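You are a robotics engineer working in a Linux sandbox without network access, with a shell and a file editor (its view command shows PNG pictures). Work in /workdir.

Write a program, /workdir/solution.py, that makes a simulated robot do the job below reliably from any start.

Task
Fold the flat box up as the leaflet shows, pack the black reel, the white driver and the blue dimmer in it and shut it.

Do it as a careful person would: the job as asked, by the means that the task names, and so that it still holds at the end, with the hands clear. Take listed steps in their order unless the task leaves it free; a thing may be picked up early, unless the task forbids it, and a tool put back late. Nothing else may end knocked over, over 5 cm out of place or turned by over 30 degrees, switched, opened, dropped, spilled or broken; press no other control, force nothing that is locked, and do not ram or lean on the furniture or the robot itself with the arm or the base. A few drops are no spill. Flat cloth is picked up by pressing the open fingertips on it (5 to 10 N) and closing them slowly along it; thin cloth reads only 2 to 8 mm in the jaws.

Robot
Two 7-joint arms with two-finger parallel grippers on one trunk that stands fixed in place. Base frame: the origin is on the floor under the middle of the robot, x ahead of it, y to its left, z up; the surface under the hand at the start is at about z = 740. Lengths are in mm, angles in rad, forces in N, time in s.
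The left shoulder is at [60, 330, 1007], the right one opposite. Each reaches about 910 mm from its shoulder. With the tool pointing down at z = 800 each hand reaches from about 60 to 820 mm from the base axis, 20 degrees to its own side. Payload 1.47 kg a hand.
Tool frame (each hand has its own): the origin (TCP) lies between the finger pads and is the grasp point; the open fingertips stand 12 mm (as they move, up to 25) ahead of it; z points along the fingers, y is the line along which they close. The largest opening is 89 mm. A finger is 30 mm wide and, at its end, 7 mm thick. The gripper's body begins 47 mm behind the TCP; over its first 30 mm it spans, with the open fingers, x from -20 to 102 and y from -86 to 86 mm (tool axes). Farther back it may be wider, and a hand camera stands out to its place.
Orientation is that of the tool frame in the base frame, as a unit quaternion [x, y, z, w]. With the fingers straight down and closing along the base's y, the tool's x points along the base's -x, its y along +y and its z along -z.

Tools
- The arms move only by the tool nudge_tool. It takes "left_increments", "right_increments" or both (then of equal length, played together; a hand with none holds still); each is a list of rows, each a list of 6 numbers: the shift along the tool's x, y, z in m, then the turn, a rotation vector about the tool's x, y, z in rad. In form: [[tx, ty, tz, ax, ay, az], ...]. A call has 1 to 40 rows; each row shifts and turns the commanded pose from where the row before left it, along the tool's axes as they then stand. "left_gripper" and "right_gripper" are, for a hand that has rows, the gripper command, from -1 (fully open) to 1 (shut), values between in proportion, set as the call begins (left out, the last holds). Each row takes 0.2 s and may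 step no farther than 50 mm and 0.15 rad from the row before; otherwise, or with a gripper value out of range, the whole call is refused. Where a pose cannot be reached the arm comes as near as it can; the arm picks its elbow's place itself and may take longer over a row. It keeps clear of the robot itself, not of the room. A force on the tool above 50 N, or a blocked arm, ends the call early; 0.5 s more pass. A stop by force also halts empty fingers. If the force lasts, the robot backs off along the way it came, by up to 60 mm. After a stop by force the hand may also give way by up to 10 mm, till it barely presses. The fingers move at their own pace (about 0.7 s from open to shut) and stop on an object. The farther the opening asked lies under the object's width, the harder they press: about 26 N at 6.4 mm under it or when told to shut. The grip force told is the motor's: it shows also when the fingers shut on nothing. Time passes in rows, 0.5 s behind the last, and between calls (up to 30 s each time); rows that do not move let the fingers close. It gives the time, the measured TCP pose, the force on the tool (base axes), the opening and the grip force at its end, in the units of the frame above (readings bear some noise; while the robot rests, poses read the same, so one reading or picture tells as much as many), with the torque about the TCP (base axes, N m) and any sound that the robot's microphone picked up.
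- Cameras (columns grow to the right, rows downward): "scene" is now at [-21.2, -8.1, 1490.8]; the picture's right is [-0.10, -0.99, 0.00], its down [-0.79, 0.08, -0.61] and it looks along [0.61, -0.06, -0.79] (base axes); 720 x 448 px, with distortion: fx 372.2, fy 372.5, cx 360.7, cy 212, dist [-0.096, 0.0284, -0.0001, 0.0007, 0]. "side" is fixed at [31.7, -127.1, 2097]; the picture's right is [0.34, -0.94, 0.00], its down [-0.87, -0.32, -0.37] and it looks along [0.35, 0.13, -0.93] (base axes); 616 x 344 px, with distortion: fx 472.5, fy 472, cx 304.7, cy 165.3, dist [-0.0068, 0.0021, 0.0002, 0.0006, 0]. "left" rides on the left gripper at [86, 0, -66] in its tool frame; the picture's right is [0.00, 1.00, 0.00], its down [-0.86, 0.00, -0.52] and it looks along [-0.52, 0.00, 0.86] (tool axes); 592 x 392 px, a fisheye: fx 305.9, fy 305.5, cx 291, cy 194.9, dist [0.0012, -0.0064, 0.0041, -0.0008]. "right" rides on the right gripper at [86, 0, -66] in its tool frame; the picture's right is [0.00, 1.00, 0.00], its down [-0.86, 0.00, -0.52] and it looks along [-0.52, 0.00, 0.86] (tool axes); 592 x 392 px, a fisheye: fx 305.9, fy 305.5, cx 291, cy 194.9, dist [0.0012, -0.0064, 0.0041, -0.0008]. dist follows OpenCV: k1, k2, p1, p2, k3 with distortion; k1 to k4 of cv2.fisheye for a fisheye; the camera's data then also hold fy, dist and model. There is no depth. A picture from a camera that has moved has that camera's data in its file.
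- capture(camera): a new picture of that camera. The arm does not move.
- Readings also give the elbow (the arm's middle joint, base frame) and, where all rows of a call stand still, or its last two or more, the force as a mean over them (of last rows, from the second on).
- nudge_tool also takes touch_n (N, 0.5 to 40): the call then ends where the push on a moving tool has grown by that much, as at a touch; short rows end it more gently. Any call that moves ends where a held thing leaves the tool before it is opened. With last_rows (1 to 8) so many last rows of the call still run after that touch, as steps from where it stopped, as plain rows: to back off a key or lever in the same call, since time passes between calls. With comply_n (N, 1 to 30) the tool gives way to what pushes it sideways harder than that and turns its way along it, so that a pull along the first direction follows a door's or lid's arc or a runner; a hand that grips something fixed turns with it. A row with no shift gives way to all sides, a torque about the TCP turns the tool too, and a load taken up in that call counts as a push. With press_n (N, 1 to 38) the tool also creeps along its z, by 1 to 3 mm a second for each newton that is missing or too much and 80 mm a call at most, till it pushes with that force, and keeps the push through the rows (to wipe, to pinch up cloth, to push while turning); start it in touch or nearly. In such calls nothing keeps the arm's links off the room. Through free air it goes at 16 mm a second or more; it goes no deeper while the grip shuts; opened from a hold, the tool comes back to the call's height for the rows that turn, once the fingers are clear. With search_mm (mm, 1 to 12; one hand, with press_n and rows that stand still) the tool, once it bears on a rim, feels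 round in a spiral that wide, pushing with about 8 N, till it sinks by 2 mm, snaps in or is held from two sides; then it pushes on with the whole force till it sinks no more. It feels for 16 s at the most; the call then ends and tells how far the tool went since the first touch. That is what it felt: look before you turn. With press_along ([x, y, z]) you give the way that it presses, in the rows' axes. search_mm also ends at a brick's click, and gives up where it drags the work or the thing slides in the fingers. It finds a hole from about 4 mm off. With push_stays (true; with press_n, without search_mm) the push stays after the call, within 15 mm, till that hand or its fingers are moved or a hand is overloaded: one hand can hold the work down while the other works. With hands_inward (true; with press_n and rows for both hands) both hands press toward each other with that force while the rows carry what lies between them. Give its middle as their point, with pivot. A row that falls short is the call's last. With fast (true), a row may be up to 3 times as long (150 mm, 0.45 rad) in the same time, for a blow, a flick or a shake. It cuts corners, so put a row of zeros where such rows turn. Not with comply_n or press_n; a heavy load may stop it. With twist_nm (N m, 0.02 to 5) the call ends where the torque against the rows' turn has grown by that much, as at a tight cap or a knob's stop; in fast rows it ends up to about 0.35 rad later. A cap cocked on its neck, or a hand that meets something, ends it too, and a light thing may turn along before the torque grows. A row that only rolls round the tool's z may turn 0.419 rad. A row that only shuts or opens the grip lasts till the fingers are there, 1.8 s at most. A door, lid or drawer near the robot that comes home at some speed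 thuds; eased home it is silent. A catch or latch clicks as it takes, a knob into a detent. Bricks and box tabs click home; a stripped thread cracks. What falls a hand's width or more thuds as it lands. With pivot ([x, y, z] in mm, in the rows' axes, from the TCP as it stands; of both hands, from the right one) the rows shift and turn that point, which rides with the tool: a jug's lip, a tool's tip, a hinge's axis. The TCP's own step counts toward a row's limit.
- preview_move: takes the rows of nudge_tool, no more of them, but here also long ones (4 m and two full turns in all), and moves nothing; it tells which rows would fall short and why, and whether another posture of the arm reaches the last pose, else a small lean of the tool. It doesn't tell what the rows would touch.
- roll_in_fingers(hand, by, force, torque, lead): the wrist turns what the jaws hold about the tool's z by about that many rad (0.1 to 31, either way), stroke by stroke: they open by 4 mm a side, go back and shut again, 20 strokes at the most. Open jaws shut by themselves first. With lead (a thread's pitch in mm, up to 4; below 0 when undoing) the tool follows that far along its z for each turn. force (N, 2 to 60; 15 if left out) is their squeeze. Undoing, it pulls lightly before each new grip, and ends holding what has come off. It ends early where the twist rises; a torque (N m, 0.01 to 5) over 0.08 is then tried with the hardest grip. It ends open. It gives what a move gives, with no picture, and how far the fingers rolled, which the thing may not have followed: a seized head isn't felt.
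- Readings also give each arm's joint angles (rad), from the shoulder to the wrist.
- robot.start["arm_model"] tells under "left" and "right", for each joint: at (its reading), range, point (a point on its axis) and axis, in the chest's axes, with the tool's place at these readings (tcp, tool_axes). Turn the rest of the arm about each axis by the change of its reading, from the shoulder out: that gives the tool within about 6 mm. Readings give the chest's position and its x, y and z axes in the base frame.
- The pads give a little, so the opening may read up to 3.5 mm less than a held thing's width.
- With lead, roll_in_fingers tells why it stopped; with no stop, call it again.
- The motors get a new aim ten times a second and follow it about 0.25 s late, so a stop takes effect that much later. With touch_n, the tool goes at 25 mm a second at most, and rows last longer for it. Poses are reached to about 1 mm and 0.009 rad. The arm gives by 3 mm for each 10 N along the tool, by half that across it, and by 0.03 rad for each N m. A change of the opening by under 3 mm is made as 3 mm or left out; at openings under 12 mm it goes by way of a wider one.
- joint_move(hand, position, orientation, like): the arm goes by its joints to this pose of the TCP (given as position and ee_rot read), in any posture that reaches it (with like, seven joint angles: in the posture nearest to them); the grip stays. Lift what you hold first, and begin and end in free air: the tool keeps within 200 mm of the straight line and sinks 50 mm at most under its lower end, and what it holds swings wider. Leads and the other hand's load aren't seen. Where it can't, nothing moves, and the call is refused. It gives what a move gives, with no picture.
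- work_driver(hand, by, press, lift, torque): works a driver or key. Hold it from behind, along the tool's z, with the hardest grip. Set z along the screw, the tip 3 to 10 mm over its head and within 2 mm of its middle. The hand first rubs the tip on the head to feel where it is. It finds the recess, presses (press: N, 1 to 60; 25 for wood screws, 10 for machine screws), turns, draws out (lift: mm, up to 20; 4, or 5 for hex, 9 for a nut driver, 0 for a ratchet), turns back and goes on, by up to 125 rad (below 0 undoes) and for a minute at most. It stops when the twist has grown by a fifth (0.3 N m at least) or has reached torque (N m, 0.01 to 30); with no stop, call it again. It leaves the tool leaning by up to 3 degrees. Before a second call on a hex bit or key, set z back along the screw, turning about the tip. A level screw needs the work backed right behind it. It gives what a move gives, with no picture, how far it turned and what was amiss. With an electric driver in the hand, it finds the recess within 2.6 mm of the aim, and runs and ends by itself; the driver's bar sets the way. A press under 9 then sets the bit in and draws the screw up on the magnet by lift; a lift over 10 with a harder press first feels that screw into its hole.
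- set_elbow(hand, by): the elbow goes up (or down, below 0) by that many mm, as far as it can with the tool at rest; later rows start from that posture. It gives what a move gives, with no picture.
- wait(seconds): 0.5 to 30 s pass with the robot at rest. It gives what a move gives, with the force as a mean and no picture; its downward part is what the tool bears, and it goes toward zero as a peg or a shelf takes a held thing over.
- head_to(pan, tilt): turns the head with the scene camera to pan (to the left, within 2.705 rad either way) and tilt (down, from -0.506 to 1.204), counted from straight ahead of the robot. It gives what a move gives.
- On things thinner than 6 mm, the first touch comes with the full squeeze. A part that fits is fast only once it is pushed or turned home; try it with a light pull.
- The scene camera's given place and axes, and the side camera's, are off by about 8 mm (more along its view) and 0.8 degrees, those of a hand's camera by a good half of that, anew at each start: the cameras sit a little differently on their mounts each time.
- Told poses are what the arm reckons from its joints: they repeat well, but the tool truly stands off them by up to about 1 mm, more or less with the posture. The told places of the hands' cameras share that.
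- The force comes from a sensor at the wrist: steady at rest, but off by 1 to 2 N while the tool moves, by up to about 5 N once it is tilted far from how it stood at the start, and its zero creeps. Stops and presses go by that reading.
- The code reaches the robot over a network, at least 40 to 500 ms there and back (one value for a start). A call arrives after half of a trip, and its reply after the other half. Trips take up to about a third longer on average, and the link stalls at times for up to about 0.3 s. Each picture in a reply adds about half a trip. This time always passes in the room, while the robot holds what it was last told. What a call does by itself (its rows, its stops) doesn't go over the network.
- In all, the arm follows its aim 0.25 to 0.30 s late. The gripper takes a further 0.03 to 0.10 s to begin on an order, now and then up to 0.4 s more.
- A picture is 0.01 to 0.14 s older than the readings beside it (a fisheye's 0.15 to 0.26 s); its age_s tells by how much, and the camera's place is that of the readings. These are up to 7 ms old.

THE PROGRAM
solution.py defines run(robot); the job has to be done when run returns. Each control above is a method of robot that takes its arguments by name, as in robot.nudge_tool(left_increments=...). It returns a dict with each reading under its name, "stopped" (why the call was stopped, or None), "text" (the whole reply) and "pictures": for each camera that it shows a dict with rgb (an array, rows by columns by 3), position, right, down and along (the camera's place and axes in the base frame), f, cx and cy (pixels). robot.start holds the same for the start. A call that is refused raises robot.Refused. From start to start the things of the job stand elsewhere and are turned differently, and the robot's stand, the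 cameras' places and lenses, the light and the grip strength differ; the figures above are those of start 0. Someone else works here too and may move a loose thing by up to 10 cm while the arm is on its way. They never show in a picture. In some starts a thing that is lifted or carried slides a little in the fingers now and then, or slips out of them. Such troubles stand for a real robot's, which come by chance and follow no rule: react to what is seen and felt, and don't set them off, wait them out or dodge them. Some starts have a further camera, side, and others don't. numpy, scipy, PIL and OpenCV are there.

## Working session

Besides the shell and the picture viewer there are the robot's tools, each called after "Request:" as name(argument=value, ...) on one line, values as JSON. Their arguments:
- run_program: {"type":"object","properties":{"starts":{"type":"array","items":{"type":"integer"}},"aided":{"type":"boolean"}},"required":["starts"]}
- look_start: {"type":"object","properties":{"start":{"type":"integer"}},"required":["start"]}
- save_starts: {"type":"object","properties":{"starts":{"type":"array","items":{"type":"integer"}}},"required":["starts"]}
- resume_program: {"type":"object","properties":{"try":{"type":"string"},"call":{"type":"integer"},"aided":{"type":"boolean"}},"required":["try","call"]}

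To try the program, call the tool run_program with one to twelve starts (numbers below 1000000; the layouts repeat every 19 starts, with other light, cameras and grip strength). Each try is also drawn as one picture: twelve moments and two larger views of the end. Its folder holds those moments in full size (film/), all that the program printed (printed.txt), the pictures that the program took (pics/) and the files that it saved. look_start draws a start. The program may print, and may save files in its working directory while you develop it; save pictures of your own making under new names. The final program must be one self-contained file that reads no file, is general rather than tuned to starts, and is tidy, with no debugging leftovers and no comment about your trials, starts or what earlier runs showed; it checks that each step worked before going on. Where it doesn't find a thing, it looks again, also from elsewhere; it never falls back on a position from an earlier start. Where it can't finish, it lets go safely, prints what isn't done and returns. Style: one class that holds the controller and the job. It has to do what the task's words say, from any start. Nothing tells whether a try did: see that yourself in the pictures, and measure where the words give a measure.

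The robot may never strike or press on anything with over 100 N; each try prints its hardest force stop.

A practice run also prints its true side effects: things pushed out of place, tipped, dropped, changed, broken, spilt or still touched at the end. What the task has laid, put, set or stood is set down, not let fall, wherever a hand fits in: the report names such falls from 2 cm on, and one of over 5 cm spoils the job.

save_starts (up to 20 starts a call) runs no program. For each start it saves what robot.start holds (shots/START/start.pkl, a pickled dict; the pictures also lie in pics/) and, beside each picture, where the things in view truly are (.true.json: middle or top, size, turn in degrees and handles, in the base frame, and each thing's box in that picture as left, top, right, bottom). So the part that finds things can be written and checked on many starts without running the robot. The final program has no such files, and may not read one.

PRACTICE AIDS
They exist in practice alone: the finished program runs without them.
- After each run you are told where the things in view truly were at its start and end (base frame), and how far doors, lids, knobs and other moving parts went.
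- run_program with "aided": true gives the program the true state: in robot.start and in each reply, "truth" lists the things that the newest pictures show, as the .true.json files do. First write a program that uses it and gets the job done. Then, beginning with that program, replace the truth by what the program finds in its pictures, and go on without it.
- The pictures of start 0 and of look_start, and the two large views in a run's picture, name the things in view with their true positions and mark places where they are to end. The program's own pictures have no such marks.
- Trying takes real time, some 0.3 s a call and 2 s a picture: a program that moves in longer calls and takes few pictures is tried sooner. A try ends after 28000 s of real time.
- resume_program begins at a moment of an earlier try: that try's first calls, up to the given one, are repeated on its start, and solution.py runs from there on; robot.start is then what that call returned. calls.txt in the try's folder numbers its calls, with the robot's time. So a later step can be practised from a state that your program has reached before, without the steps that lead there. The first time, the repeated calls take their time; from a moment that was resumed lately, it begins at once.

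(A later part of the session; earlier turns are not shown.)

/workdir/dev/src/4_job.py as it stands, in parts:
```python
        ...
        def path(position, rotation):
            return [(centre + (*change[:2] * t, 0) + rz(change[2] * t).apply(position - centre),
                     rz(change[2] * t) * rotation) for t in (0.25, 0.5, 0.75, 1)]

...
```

View /workdir/dev/a.png

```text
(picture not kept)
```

```bash
cd /workdir && sed -n 1,420p solution.py
```

```text
"""Fold the flat mailer box, pack the reel, the driver and the dimmer in it and shut it.

Lengths are in mm, angles in degrees, forces in N.  The box frame has its origin on the
table under the middle of the box's floor; y points to the lid, x away from the robot.
"""
import contextlib
import itertools
import re
from functools import partial
from types import SimpleNamespace

import cv2
import numpy as np
from scipy.optimize import least_squares
from scipy.spatial.transform import Rotation

HANDS = ("left", "right")
SIDE = {"left": 1, "right": -1}
OTHER = {"left": "right", "right": "left"}
UPRIGHT = Rotation.identity()
DOWN = Rotation.from_quat([0, 1, 0, 0])
WIDEST = 88.9
UPPER_ARM, FOREARM, WRIST_OFFSET, HAND_LENGTH = 297.7, 351.2, 76.0, 247.0
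PARKED = {"left": (390, 470, 1160), "right": (420, -300, 1160)}
PARKED_JOINTS = {"left": [-0.4, -0.34, 0, 1.83, 0, 1.66, -1.97], "right": [0.08, -0.34, 0, 1.83, 0, 1.66, -1.49]}

TABLE = 740.0
CELL = 4.0
CLIPPING = 245
HOVER = 110
CARD = 3.0
WALL_HEIGHT = 52.5
LOCKED_FRONT = {"front wall": 89.5, "wall top": 88.0, "inner wall": 92.0}

# Length, width and height of each thing, and its place in the box.
ITEMS = {
    "black reel": SimpleNamespace(size=(56, 56, 16), place=(-33, 28)),
    "white driver": SimpleNamespace(size=(80, 34, 18), place=(0, -35)),
    "blue dimmer": SimpleNamespace(size=(52, 34, 19), place=(34, 30)),
}

# Panels of the blank: parent, direction away from the parent, place of the crease, outline.
# Of a panel on the middle line, and of a pair of panels, only the far half is listed.
ENDS = {"near": -1, "far": 1}
MIDDLE_PANELS = {
    "floor": (None, None, 0, [(81.5, -86.5), (81.5, 86.5)]),
    "front wall": ("floor", (0, -1), 86.5, [(81.5, -86.5), (81.5, -135.7)]),
    "wall top": ("front wall", (0, -1), 135.7, [(78.4, -135.7), (78.4, -142.4)]),
    "inner wall": ("wall top", (0, -1), 142.4,
                   [(78.4, -142.4), (75.6, -188.6), (61, -188.6), (60, -191.6), (28, -191.6), (27, -188.6)]),
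    "back wall": ("floor", (0, 1), 86.5, [(81.5, 86.5), (81.5, 135.8)]),
    "lid": ("back wall", (0, 1), 135.8, [(77, 135.8), (77, 299)]),
    "flap": ("lid", (0, 1), 299, [(71.8, 299), (60.4, 339)]),
}
PAIRED_PANELS = {
    "side": ("floor", (1, 0), 81.5, [(81.5, -83.2), (130, -83.2), (130, 83.2), (81.5, 83.2)]),
    "front ear": ("side", (0, -1), 83.2, [(83.2, -83.2), (128, -83.2), (128, -123), (117.7, -142.6), (83.2, -142.6)]),
    "back ear": ("side", (0, 1), 83.2, [(84.7, 83.2), (128, 83.2), (128, 120.5), (118, 139.8), (84.7, 139.8)]),
    "wing": ("lid", (1, 0), 77,
             [(77, 141.5), (87, 146), (97, 154), (106, 166), (117.4, 188), (117.4, 276), (77, 292)]),
}
PANELS = {
    **{name: (parent, way, crease, half + [(-x, y) for x, y in half[::-1]])
       for name, (parent, way, crease, half) in MIDDLE_PANELS.items()},
    **{f"{end} {name}": (f"{end} side" if parent == "side" else parent, (sign * way[0], way[1]), crease,
                         [(sign * x, y) for x, y in outline])
       for end, sign in ENDS.items() for name, (parent, way, crease, outline) in PAIRED_PANELS.items()},
}


def rx(angle):
    return Rotation.from_rotvec([np.radians(angle), 0, 0])


def ry(angle):
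    return Rotation.from_rotvec([0, np.radians(angle), 0])


def rz(angle):
    return Rotation.from_rotvec([0, 0, np.radians(angle)])


def sin(angle):
    return np.sin(np.radians(angle))


def cos(angle):
    return np.cos(np.radians(angle))


def wrap(angle):
    return (angle + 180) % 360 - 180


def norm(vectors):
    return np.linalg.norm(vectors, axis=-1)


def unit(vectors):
    return vectors / norm(vectors)[..., None]


def tip(opening=0, x=0, y=0, above=0):
    """A point at the fingertips, counted from the TCP of a hand that points down."""
    return np.array([x, y, above + 30 - np.sqrt(55 ** 2 - (opening / 2 - 9) ** 2)])


def lean(hand, angle):
    """The tilt that leans a hand toward its own side."""
    return rx(-SIDE[hand] * angle)


def placed(points, pose):
    """Box-frame points in the base frame, for one box pose (x, y, yaw) or an array of them."""
    points, pose = np.asarray(points, float), np.asarray(pose, float)
    x, y, yaw = (pose[..., i, None] if pose.ndim > 1 else pose[i] for i in range(3))
    px, py, pz = np.moveaxis(points, -1, 0)
    return np.stack(np.broadcast_arrays(x + cos(yaw) * px - sin(yaw) * py,
                                        y + sin(yaw) * px + cos(yaw) * py, TABLE + pz), -1)


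def along_outline(corners, step):
    """Evenly spaced points on an outline and its directions there."""
    corners = np.array(corners, float)
    points, directions = [], []
    for a, b in zip(corners, np.roll(corners, -1, 0)):
        count = max(1, round(norm(b - a) / step))
        points += [a + (b - a) * (i + 0.5) / count for i in range(count)]
        directions += [(b - a) / norm(b - a)] * count
    return np.array(points), np.array(directions)


def sample(image, pixels, outside=np.nan):
    """Image values at an array of (column, row) places."""
    flat = np.asarray(pixels, np.float32).reshape(-1, pixels.shape[-2], 2)
    values = np.concatenate([cv2.remap(image, flat[i:i + 30000], None, cv2.INTER_LINEAR, borderValue=[outside] * 4)
                             for i in range(0, len(flat), 30000)])
    return values.reshape(pixels.shape[:-1] + image.shape[2:])


def distance_from(mask):
    """Distance of every map cell from a region, negative inside it."""
    outside, inside = (cv2.distanceTransform(np.uint8(part), cv2.DIST_L2, 5) for part in (mask == 0, mask != 0))
    return np.clip(outside - inside, -250, 250) * np.float32(CELL)


class BoxJob:
    """Controller and job.  A step that goes wrong raises RuntimeError and is tried again."""

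    def __init__(self, robot):
        self.robot = robot
        self.state = robot.start
        chest, axes = np.array(self.state["chest position"]), np.array(self.state["chest axes"])
        arms = self.state["arm_model"]
        self.shoulder = {hand: chest + arms[hand]["point"][0] @ axes for hand in HANDS}
        self.roll_sign = {hand: np.sign(np.dot(arms[hand]["axis"][6], arms[hand]["tool_axes"][2])) for hand in HANDS}
        self.aim = {hand: self.tool(hand) for hand in HANDS}
        self.tare = {hand: np.zeros(3) for hand in HANDS}
        self.taken_from = None
        self.clicks = 0

        self.mount = {camera: np.zeros(6) for camera in ("scene", *HANDS)}
        self.calibrated = False
        self.tint = {}
        self.grey = {camera: np.full(3, 105, np.float32) for camera in self.mount}
        self.cells = np.stack(np.meshgrid(np.arange(100, 1000, CELL), np.arange(-700, 850, CELL), [TABLE],
                                          indexing="ij"), -1)[:, :, 0]
        self.bare_table = self.cells[60:150:3, 60:300:3].reshape(-1, 3)
        self.room = None
        self.overview = None
        self.items = {}
        self.laid = set()
        self.dead_ends = []
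        self.grasps_tried = []

        self.pose = None
        self.fold = dict.fromkeys(PANELS, 0.0)
        self.overfold = {f"{end} {kind}": angle for end in ENDS for kind, angle in (("side", 156), ("wing", 163))}
        self.edges = {name: along_outline(panel[3], 4) for name, panel in PANELS.items()}
        self.owner = np.array([name for name in PANELS for _ in self.edges[name][0]])

    # ------------------------------------------------------------------ moving

    def call(self, control, **arguments):
        try:
            reply = getattr(self.robot, control)(**arguments)
        except self.robot.Refused as refusal:
            raise RuntimeError(f"{control} was refused: {refusal}") from refusal
        if "left_position" in reply:
            self.state = reply
        self.clicks += sum(line.count("click") for line in reply["text"].splitlines() if line.startswith("heard"))
        return reply

    def tool(self, hand):
        return np.array(self.state[hand + "_position"]), Rotation.from_quat(self.state[hand + "_ee_rot"])

    def force(self, hand):
        return self.state[hand + "_contact_force"] - self.tare[hand]

    def frame(self, spin, origin=(0, 0), turn=0, box=None):
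        """Working axes on the box, or on whatever has the pose box, for a hand spun by spin.

        at() gives the tool pose that puts a fingertip point on a point of these axes; where() and
        push() tell in these axes where a hand's fingertip point is and what force the hand exerts.
        """
        box = self.pose if box is None else box
        zero, axes = placed((*origin, 0), box), rz(box[2] + turn)
        straight = rz(spin - turn) * DOWN

        def at(point, finger=tip(), tilt=UPRIGHT):
            return zero + axes.apply(point - tilt.apply(finger)), axes * tilt * straight

        def where(hand, finger=tip()):
            position, rotation = self.tool(hand)
            return axes.inv().apply(position + (rotation * straight.inv()).apply(finger) - zero)

        return SimpleNamespace(at=at, where=where, push=lambda hand: -axes.inv().apply(self.force(hand)))

    def move(self, paths, opening=None, step=40, turn=7.5, rest=2, **options):
        """Moves the hands in step through their lists of poses; step and turn are per row.

        Tells whether the move ended at a touch that was asked for.
        """
        self.overview = None
        rows, ends = {hand: [] for hand in paths}, []
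        for hand in paths:
            if norm(self.force(hand)) < 1.2:
                self.aim[hand] = self.tool(hand)
        for goals in zip(*paths.values()):
            legs = {hand: (goal[0] - self.aim[hand][0], (self.aim[hand][1].inv() * goal[1]).as_rotvec())
                    for hand, goal in zip(paths, goals)}
            count = 1 + int(max(max(norm(shift) / step, np.degrees(norm(swing)) / turn)
                                for shift, swing in legs.values()))
            for (hand, (shift, swing)), goal in zip(legs.items(), goals):
                axes = self.aim[hand][1] * Rotation.from_rotvec(np.outer(np.arange(count) / count, swing))
                rows[hand] += (np.c_[axes.inv().apply(shift) / 1000, np.tile(swing, (count, 1))] / count).tolist()
                self.aim[hand] = goal
            ends.append(count + (ends[-1] if ends else 0))

        if opening is not None:
            options.update({hand + "_gripper": float(np.clip(1 - 2 * opening / WIDEST, -1, 1)) for hand in paths})
        for first in range(0, ends[-1] + rest, 40):
            batch = {hand + "_increments": (rows[hand] + [[0.0] * 6] * rest)[first:first + 40] for hand in paths}
            reply = self.call("nudge_tool", **batch, **options)
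            if reply["stopped"] or "out of reach" in reply["text"]:
                break
        else:
            return False

        before = dict(self.aim)
        self.aim.update({hand: self.tool(hand) for hand in (HANDS if reply["stopped"] else paths)})
        if "held thing left" in reply["text"] and not self.taken_from:
            # Card that slides off both pads stops the call and takes the other hand's push away.
            for hand in set(HANDS) - set(paths):
                self.move({hand: [before[hand]]})
            row = re.search(r"stopped in row (\d+)", reply["text"])
            leg = min(np.searchsorted(ends, first + (int(row.group(1)) if row else 40)), len(ends) - 1)
            return self.move({hand: path[leg:] for hand, path in paths.items()}, opening, step, turn, rest, **options)
        if "touch_n" in options and reply["stopped"] and "held thing left" not in reply["text"]:
            return True
        raise RuntimeError(reply["stopped"] or "a pose is out of reach")

    def shift(self, hand, by, **options):
        position, rotation = self.aim[hand]
        return self.move({hand: [(position + by, rotation)]}, **options)

    def grip(self, hand, opening):
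        self.shift(hand, 0, opening=opening, rest=5)
        return self.state[hand + "_grip_width"]

    def travel(self, goals, opening=None, step=40):
        """Goes through free air, rolling each wrist the way round that its last joint allows."""
        paths = {}
        for hand, (position, rotation) in goals.items():
            start, axes = self.aim[hand] = self.tool(hand)
            change = axes.inv() * rotation
            roll = 2 * np.degrees(np.arctan2(*change.as_quat()[2:]))
            swing = (change * rz(-roll)).as_rotvec()
            needed = (self.posture(hand, position, *rotation.as_matrix().T[::2])[2]
                      - self.roll_sign[hand] * np.degrees(self.state[hand + "_joint angles"][6]))
            roll = needed + wrap(roll - needed)
            paths[hand] = [(start + (position - start) * t, axes * Rotation.from_rotvec(swing * t) * rz(roll * t))
                           for t in (0.25, 0.5, 0.75, 1)]
        self.move(paths, opening, step)
        for hand in goals:
            self.tare[hand] = np.array(self.state[hand + "_contact_force"])

    def rise(self, hand):
        """Lets go of the card and lifts a hand clear of the box."""
        if self.tool(hand)[0][2] > TABLE + HOVER:
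            return
        if self.state[hand + "_grip_force"] > 5 and self.state[hand + "_grip_width"] > 0.5:
            self.grip(hand, self.state[hand + "_grip_width"] + 20)
        if norm(self.force(hand)) > 3:
            self.move({hand: [(self.tool(hand)[0] + (0, 0, 1), self.aim[hand][1])]}, step=4, rest=0)
        self.shift(hand, (0, 0, TABLE + HOVER + 30 - self.aim[hand][0][2]), step=25, rest=0)

    def park(self, hands=HANDS):
        """Lifts the hands out of the head camera's view, into a known posture."""
        goals = {hand: (np.array(PARKED[hand], float), rz(90 * SIDE[hand]) * DOWN) for hand in hands
                 if norm(self.tool(hand)[0] - PARKED[hand]) > 10}
        for hand in goals:
            self.rise(hand)
        if goals:
            with contextlib.suppress(RuntimeError):
                self.travel(goals)
        for hand, (position, rotation) in goals.items():
            drift = np.abs(np.subtract(self.state[hand + "_joint angles"], PARKED_JOINTS[hand])).max()
            if drift > 0.5 or norm(self.tool(hand)[0] - position) > 10:
                self.call("joint_move", hand=hand, position=position.tolist(),
                          orientation=rotation.as_quat().tolist(), like=PARKED_JOINTS[hand])
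                self.aim[hand] = self.tool(hand)

    def press(self, holds):
        """Lowers shut fingers on the card until they press straight down with their force."""
        def above(hold, height):
            corner = np.abs(hold.tilt.as_matrix()[2, :2]) @ (15, 4.5)
            return self.frame(180).at(np.add(hold.point, (0, 0, corner + height)), tilt=hold.tilt)

        if self.move({hold.hand: [above(hold, 5)] for hold in holds}, rest=1, touch_n=8):
            raise RuntimeError("something is under the holding finger")
        self.move({hold.hand: [above(hold, -3)] for hold in holds}, step=3)
        give, excess = {hand: np.array([0.6, 0.6, 0.4]) for hand in HANDS}, dict.fromkeys(HANDS, np.zeros(3))
        for _ in range(8):
            before, excess = excess, {hold.hand: self.force(hold.hand) - (0, 0, hold.force) for hold in holds}
            if all(abs(force[2]) < 3 and norm(force[:2]) < 2.5 for force in excess.values()):
                return
            for hand, force in excess.items():
                give[hand] *= 0.6 if force @ before[hand] < 0 else 1
            self.move({hand: [(self.aim[hand][0] + np.clip(force, -12, 10) * give[hand], self.aim[hand][1])]
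                       for hand, force in excess.items()}, step=3)
        if any(self.force(hold.hand)[2] < hold.force / 2 for hold in holds):
            raise RuntimeError("the holding finger found no card")

    # ------------------------------------------------------------------ cameras

    def picture(self, camera):
        return self.develop(camera, self.call("capture", camera=camera)["pictures"][camera])

    def develop(self, camera, raw):
        """Adds the colours relative to the table's and a map of how card-like they are."""
        view = dict(raw, camera=camera)
        rgb = np.asarray(raw["rgb"], np.float32) + 1
        seen = sample(rgb, self.project(view, self.bare_table))
        seen = seen[(seen[:, 1] > 45) & (seen[:, 1] < CLIPPING)]
        tint = np.log(seen[:, 0] / seen[:, 2])
        if len(seen) > 40:
            seen = seen[np.abs(tint - self.tint.setdefault(camera, np.percentile(tint, 25))) < 0.2]
        if len(seen) > 40:
            self.grey[camera] = np.median(seen, 0)

        # A channel clipped by overexposure is taken to be as bright as the others, and at least as paper.
        colour = rgb / self.grey[camera]
        lost = np.maximum(colour.max(-1, keepdims=True), 1.7) - colour
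        view["colour"] = colour + lost * np.clip((rgb - CLIPPING) / 8, 0, 1)
        red, _, blue = np.moveaxis(view["colour"], -1, 0)
        view["card"] = (red - blue) / 0.73
        hue = np.log(cv2.GaussianBlur(red, (0, 0), 0.8) / cv2.GaussianBlur(blue, (0, 0), 0.8))
        view["lit"] = cv2.medianBlur(red.copy(), 5) > 0.45
        view["is card"] = np.float32((hue > 0.32) & (hue < 0.95) & view["lit"])
        return view

    def eye(self, view, mount=None):
        """Place and axes (rows) of a picture's camera, corrected for how it sits on its mount."""
        mount = self.mount[view["camera"]] if mount is None else mount
        axes = np.array([view["right"], view["down"], view["along"]])
        return view["position"] + mount[:3] @ axes, cv2.Rodrigues(np.radians(mount[3:]))[0] @ axes

    def project(self, view, points, mount=None):
        place, axes = self.eye(view, mount)
        x, y, z = np.moveaxis((points - place) @ axes.T, -1, 0)
        k = view["dist"]
        radius = np.hypot(x, y) + 1e-9
        angle = np.arctan2(radius, z)
        if view["model"] == "fisheye":
            t2 = np.minimum(angle, 1.3) ** 2
            scale = angle * (1 + t2 * (k[0] + t2 * (k[1] + t2 * (k[2] + t2 * k[3])))) / radius
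            u, v = x * scale, y * scale
        else:
            scale = np.tan(np.minimum(angle, 1.1)) / radius
            a, b = x * scale, y * scale
            r2 = a * a + b * b
            scale = 1 + r2 * (k[0] + r2 * (k[1] + r2 * k[4]))
            u = a * scale + 2 * k[2] * a * b + k[3] * (r2 + 2 * a * a)
            v = b * scale + k[2] * (r2 + 2 * b * b) + 2 * k[3] * a * b
        return np.stack([u * view["f"] + view["cx"], v * view["fy"] + view["cy"]], -1)

    # ------------------------------------------------------------------ seeing the box

    @staticmethod
    def panel_frames(fold):
        """Rotation and shift that take each panel from the flat blank to its folded place."""
        frames = {"floor": (np.eye(3), np.array([0, 0, 1.5]))}
        for name, (parent, way, crease, _) in PANELS.items():
            if parent:
                turn, shift = frames[parent]
                bend = cv2.Rodrigues(np.radians(fold[name]) * np.array([way[1], -way[0], 0.0]))[0]
                pivot = crease * np.array([*way, 0.0])
                frames[name] = (turn @ bend, shift + turn @ (pivot - bend @ pivot))
        return frames

    def rim(self, fold):
        """Box-frame points on all panel edges, with the edge's direction and the panel's normal."""
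        parts = [(self.edges[name][0] @ turn[:, :2].T + shift, self.edges[name][1] @ turn[:, :2].T,
                  np.tile(turn[:, 2], (len(self.edges[name][0]), 1)))
                 for name, (turn, shift) in self.panel_frames(fold).items()]
        return [np.concatenate(part) for part in zip(*parts)]

    def silhouette(self, view, pose, fold):
        points, _, normals = self.rim(fold)
        layers = self.project(view, placed(points + np.linspace(-1.5, 1.5, 4)[:, None, None] * normals, pose))
        mask = np.zeros(view["card"].shape, np.uint8)
        for name in PANELS:
            for layer in layers[:, self.owner == name]:
                cv2.fillPoly(mask, [np.int32(layer * 8)], 1, shift=3)
        return np.float32(cv2.morphologyEx(mask, cv2.MORPH_CLOSE, np.ones((3, 3))))

    def match_edges(self, view, pose, fold, reach):
        """Finds the card's outline in a picture within reach of where the model puts it."""
        points, directions, normals = self.rim(fold)
```

```bash
cd /workdir && cat runs/058_start307/printed.txt; for s in 058_start302 058_start307 058_start308 059_start312 059_start313; do echo $s; ls runs/$s/pics/*.png | xargs -n1 basename | sed 's/.png//; s/_scene/S/; s/_right/r/; s/_left/l/' | tr '\n' ' '; echo; done; grep -n "not in the jaws\|no longer where" solution.py
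```

```text
While trying to pack the white driver: the white driver is not in the jaws
The box is folded, packed and shut.
058_start302
000l 000r 000S 000_side 007S 010l 012l 015l 018l 022r 024r 027r 030r 032S 033S 037l 038r 069S 071l 074S 077l 078r 086S 089l 090r 121S 123l 125S 128l 129r 145S 147l 149S 152l 153r 168S 170l 172S 174l 175r 183S 186l 187r 203S 205l 207S 210l 211r 226S 228l 230S 233l 234r 282S 284r 286S 288l 289r 296S 299l 300r 326S 328l 330S 333l 334r 359S 361l 363S 366l 367r 391S 393l 395S 398l 399r 421S 423r 425S 427r 435S 436r 442S 444r 446S 448r 456S 457r 463S 465r 467S 469r 476S 478r 480r 482r 484S 486r 494S 495r 501S 503r 505S 508l 509r 534S 536r 
058_start307
000l 000r 000S 000_side 006S 009l 011l 014l 017l 021r 023r 026r 029r 031S 032S 036l 037r 069S 071l 074S 077l 078r 086S 089l 090r 119S 121l 123S 126l 127r 142S 144l 146S 149l 150r 165S 167l 169S 172l 173r 191S 193l 195S 198l 199r 217S 219l 221S 224l 225r 274S 276r 278S 281l 282r 307S 309l 311S 313l 314r 321S 324l 325r 348S 350l 352S 355l 356r 378S 380l 382S 385l 386r 408S 410r 412S 414r 422S 423r 430S 432r 434S 436r 443S 445r 447r 449r 451S 453r 461S 462r 468S 470r 472S 474r 482S 483r 489S 491r 493S 496l 497r 522S 524r 
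058_start308
000l 000r 000S 000_side 005S 008l 010l 013l 016l 020r 022r 025r 028r 030S 031S 035l 036r 065S 067l 070S 073l 075r 104S 106l 108S 111l 112r 126S 128l 130S 133l 134r 149S 151l 153S 155l 156r 164S 167l 168r 184S 186l 188S 191l 192r 210S 212l 214S 217l 218r 265S 267r 269S 272l 273r 299S 301l 303S 305l 306r 313S 316l 317r 341S 343l 345S 348l 349r 372S 374l 376S 379l 380r 402S 404r 406S 408r 416S 417r 423S 425r 427S 429r 437S 438r 445S 447r 449S 451r 458S 460r 462r 464r 466S 468r 476S 477r 483S 485r 487S 490l 491r 515S 517r 519S 522l 523r 547S 549r 
059_start312
000l 000r 000S 000_side 005S 007l 010l 012l 015l 019r 021r 024r 027r 029S 030S 033l 034r 050S 054l 055r 084S 086l 088S 090l 091r 100S 103l 104r 135S 137l 139S 142l 143r 159S 161l 163S 166l 167r 183S 185l 187S 189r 197S 199l 201S 203l 204r 212S 215l 216r 231S 233l 235S 238l 239r 255S 257l 259S 261l 262r 269S 272l 273r 323S 325r 327S 329l 330r 337S 340l 341r 367S 369l 371S 373l 374r 381S 384l 385r 409S 411l 413S 416l 417r 439S 441l 443S 446l 447r 468S 470r 472S 474r 482S 483r 489S 491r 493S 495r 503S 504r 510S 512r 514S 516r 524S 525r 531S 533r 535S 538l 539r 563S 565r 
059_start313
000l 000r 000S 000_side 006S 009l 011l 014l 017l 021r 023r 026r 029r 031S 032S 035l 036r 052S 056l 057r 088S 090l 092S 095l 096r 104S 107l 108r 136S 138l 140S 143l 144r 159S 161l 163S 166l 167r 182S 184l 186S 189l 190r 206S 208l 210S 213l 214r 230S 232l 234S 237l 238r 255S 257l 259S 261l 262r 269S 272l 273r 323S 325r 327S 329l 330r 337S 340l 341r 367S 369l 371S 374l 375r 401S 403l 405S 408l 409r 433S 435l 437S 440l 441r 462S 464r 466S 468r 475S 477r 479r 481r 483S 485r 493S 494r 501S 503r 505S 507r 515S 516r 525S 527r 529r 531r 533S 535r 543S 544r 550S 552r 554S 556r 564S 565r 571S 573r 575S 578l 579r 605S 607r 
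549:            raise RuntimeError("the box is no longer where it was")
862:            raise RuntimeError("the wall is not in the jaws")
1184:            raise RuntimeError(f"the {name} is no longer where it was")
1191:            raise RuntimeError(f"the {name} is not in the jaws")
```

```bash
cd /workdir && python3 - <<'EOF'
from PIL import Image, ImageDraw
import glob, os, numpy as np
fs = sorted(glob.glob('runs/059_start313/pics/*.png'))[-34:-4]
t=[]
for f in fs:
    im = Image.open(f).convert('RGB')
    if 'scene' in f: im = im.crop((200,60,620,340))
    im = im.resize((320,212))
    ImageDraw.Draw(im).text((3,3), os.path.basename(f), fill=(255,255,0))
    t.append(np.array(im))
Image.fromarray(np.vstack([np.hstack(t[i:i+5]) for i in range(0,30,5)])).save('dev/a.png')
EOF
```

```text
(no output)
```

View /workdir/dev/a.png

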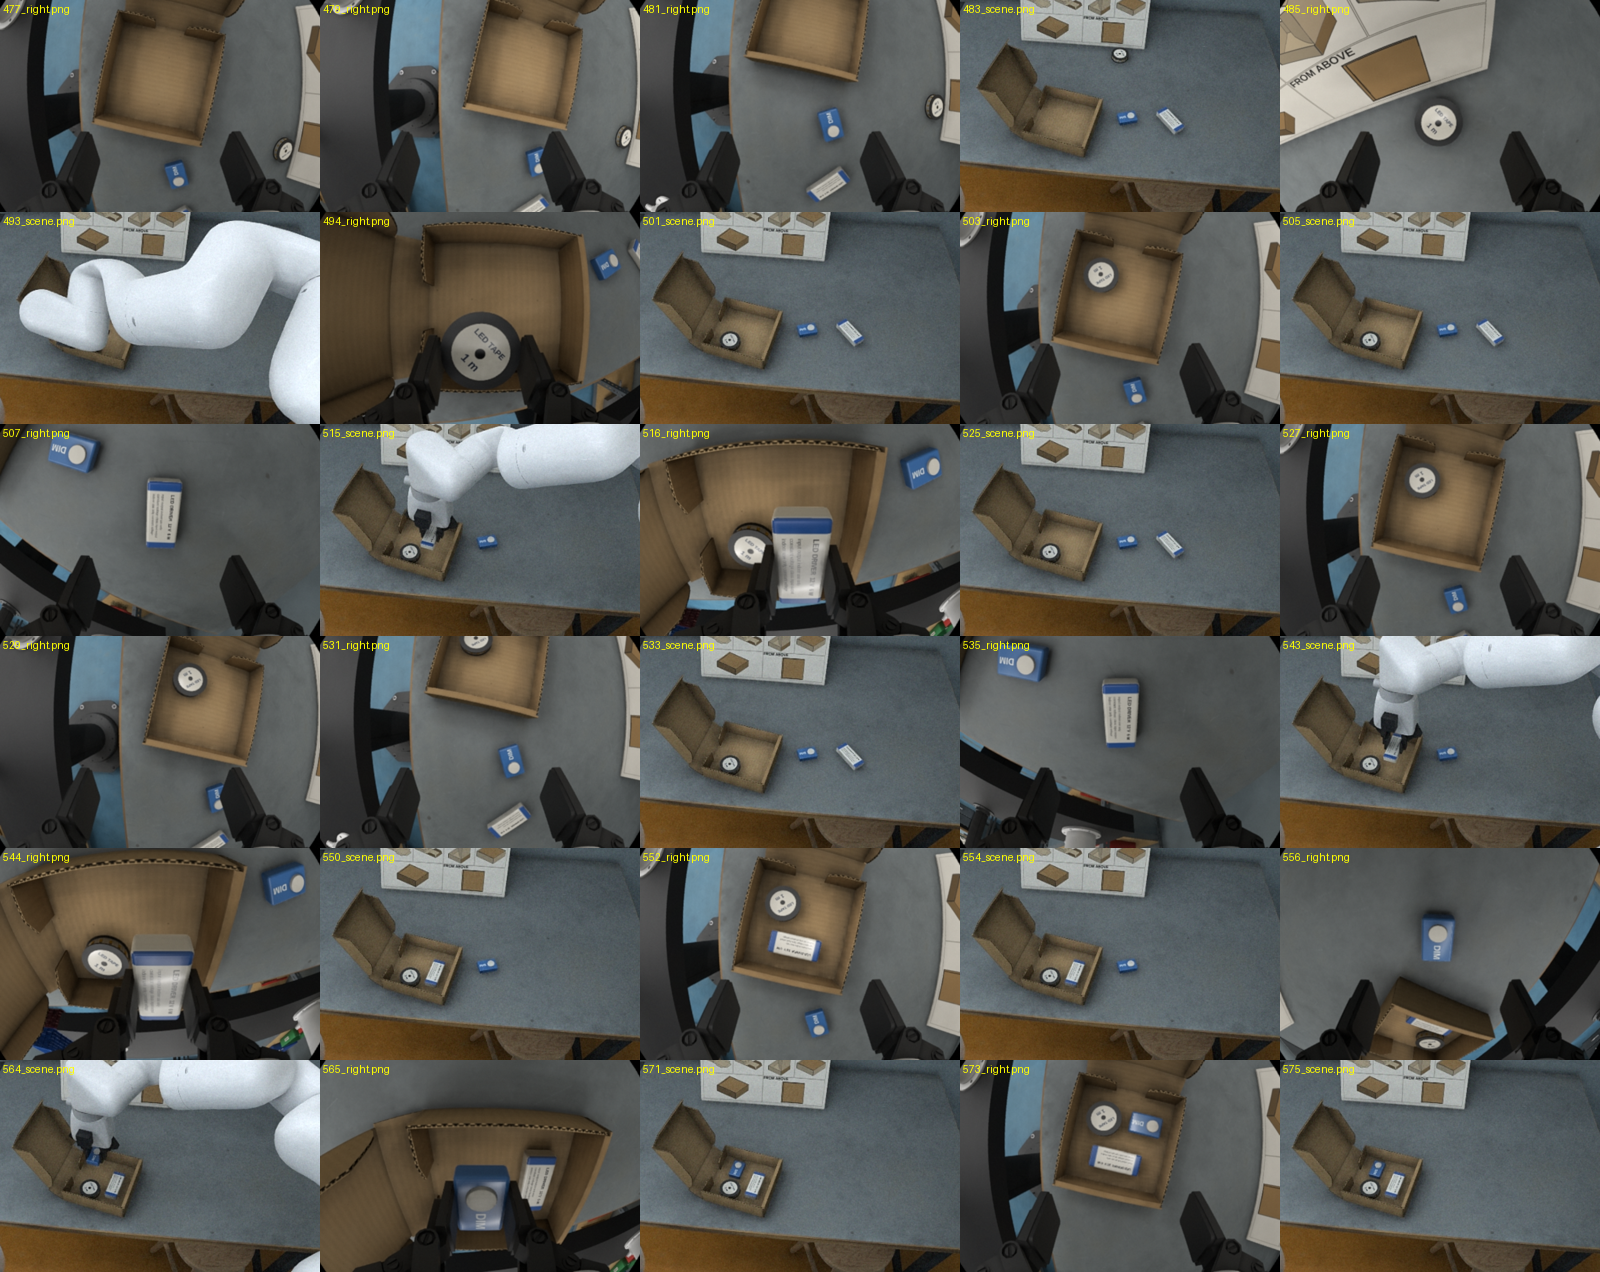

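```bash
cd /workdir && python3 - <<'EOF'
from PIL import Image, ImageDraw
import numpy as np
cases=[('058_start302','467_scene','469_right','476_scene'),('058_start307','434_scene','436_right','443_scene'),('058_start308','449_scene','451_right','458_scene'),('059_start312','187_scene','189_right','197_scene'),('059_start313','466_scene','468_right','475_scene')]
rows=[]
for run,*ps in cases:
    r=[]
    for p in ps:
        im=Image.open(f'runs/{run}/pics/{p}.png').convert('RGB')
        if 'scene' in p: im=im.crop((200,60,650,350))
        im=im.resize((450,290)); ImageDraw.Draw(im).text((3,3),run+' '+p,fill=(255,255,0)); r.append(np.array(im))
    rows.append(np.hstack(r))
Image.fromarray(np.vstack(rows)).save('dev/a.png')
EOF
md5sum solution.py runs/059_start318/solution.py; grep -n "truth\|open(\|imwrite\|pickle\|\.save(" solution.py; grep -c "^class " solution.py
```

```text
09cf125e615219d83702f5f7b0f75a06  solution.py
09cf125e615219d83702f5f7b0f75a06  runs/059_start318/solution.py
1
```

View /workdir/dev/a.png

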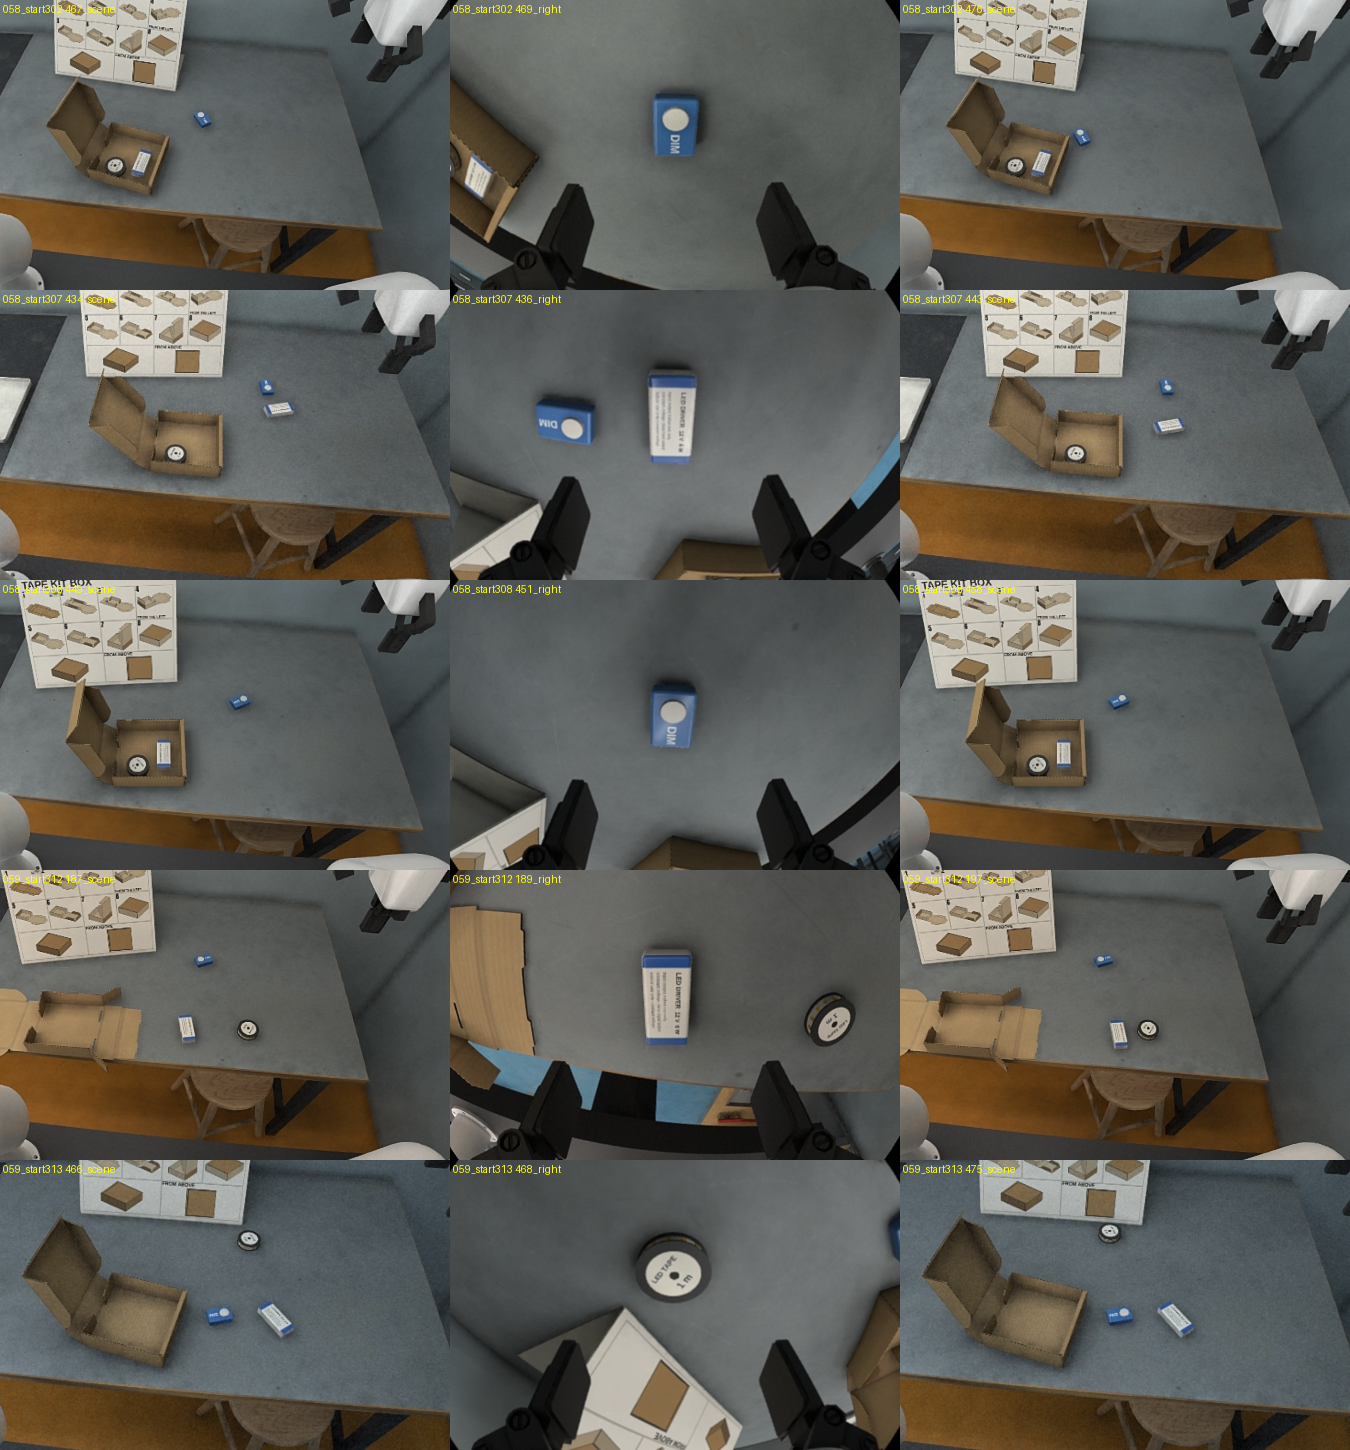

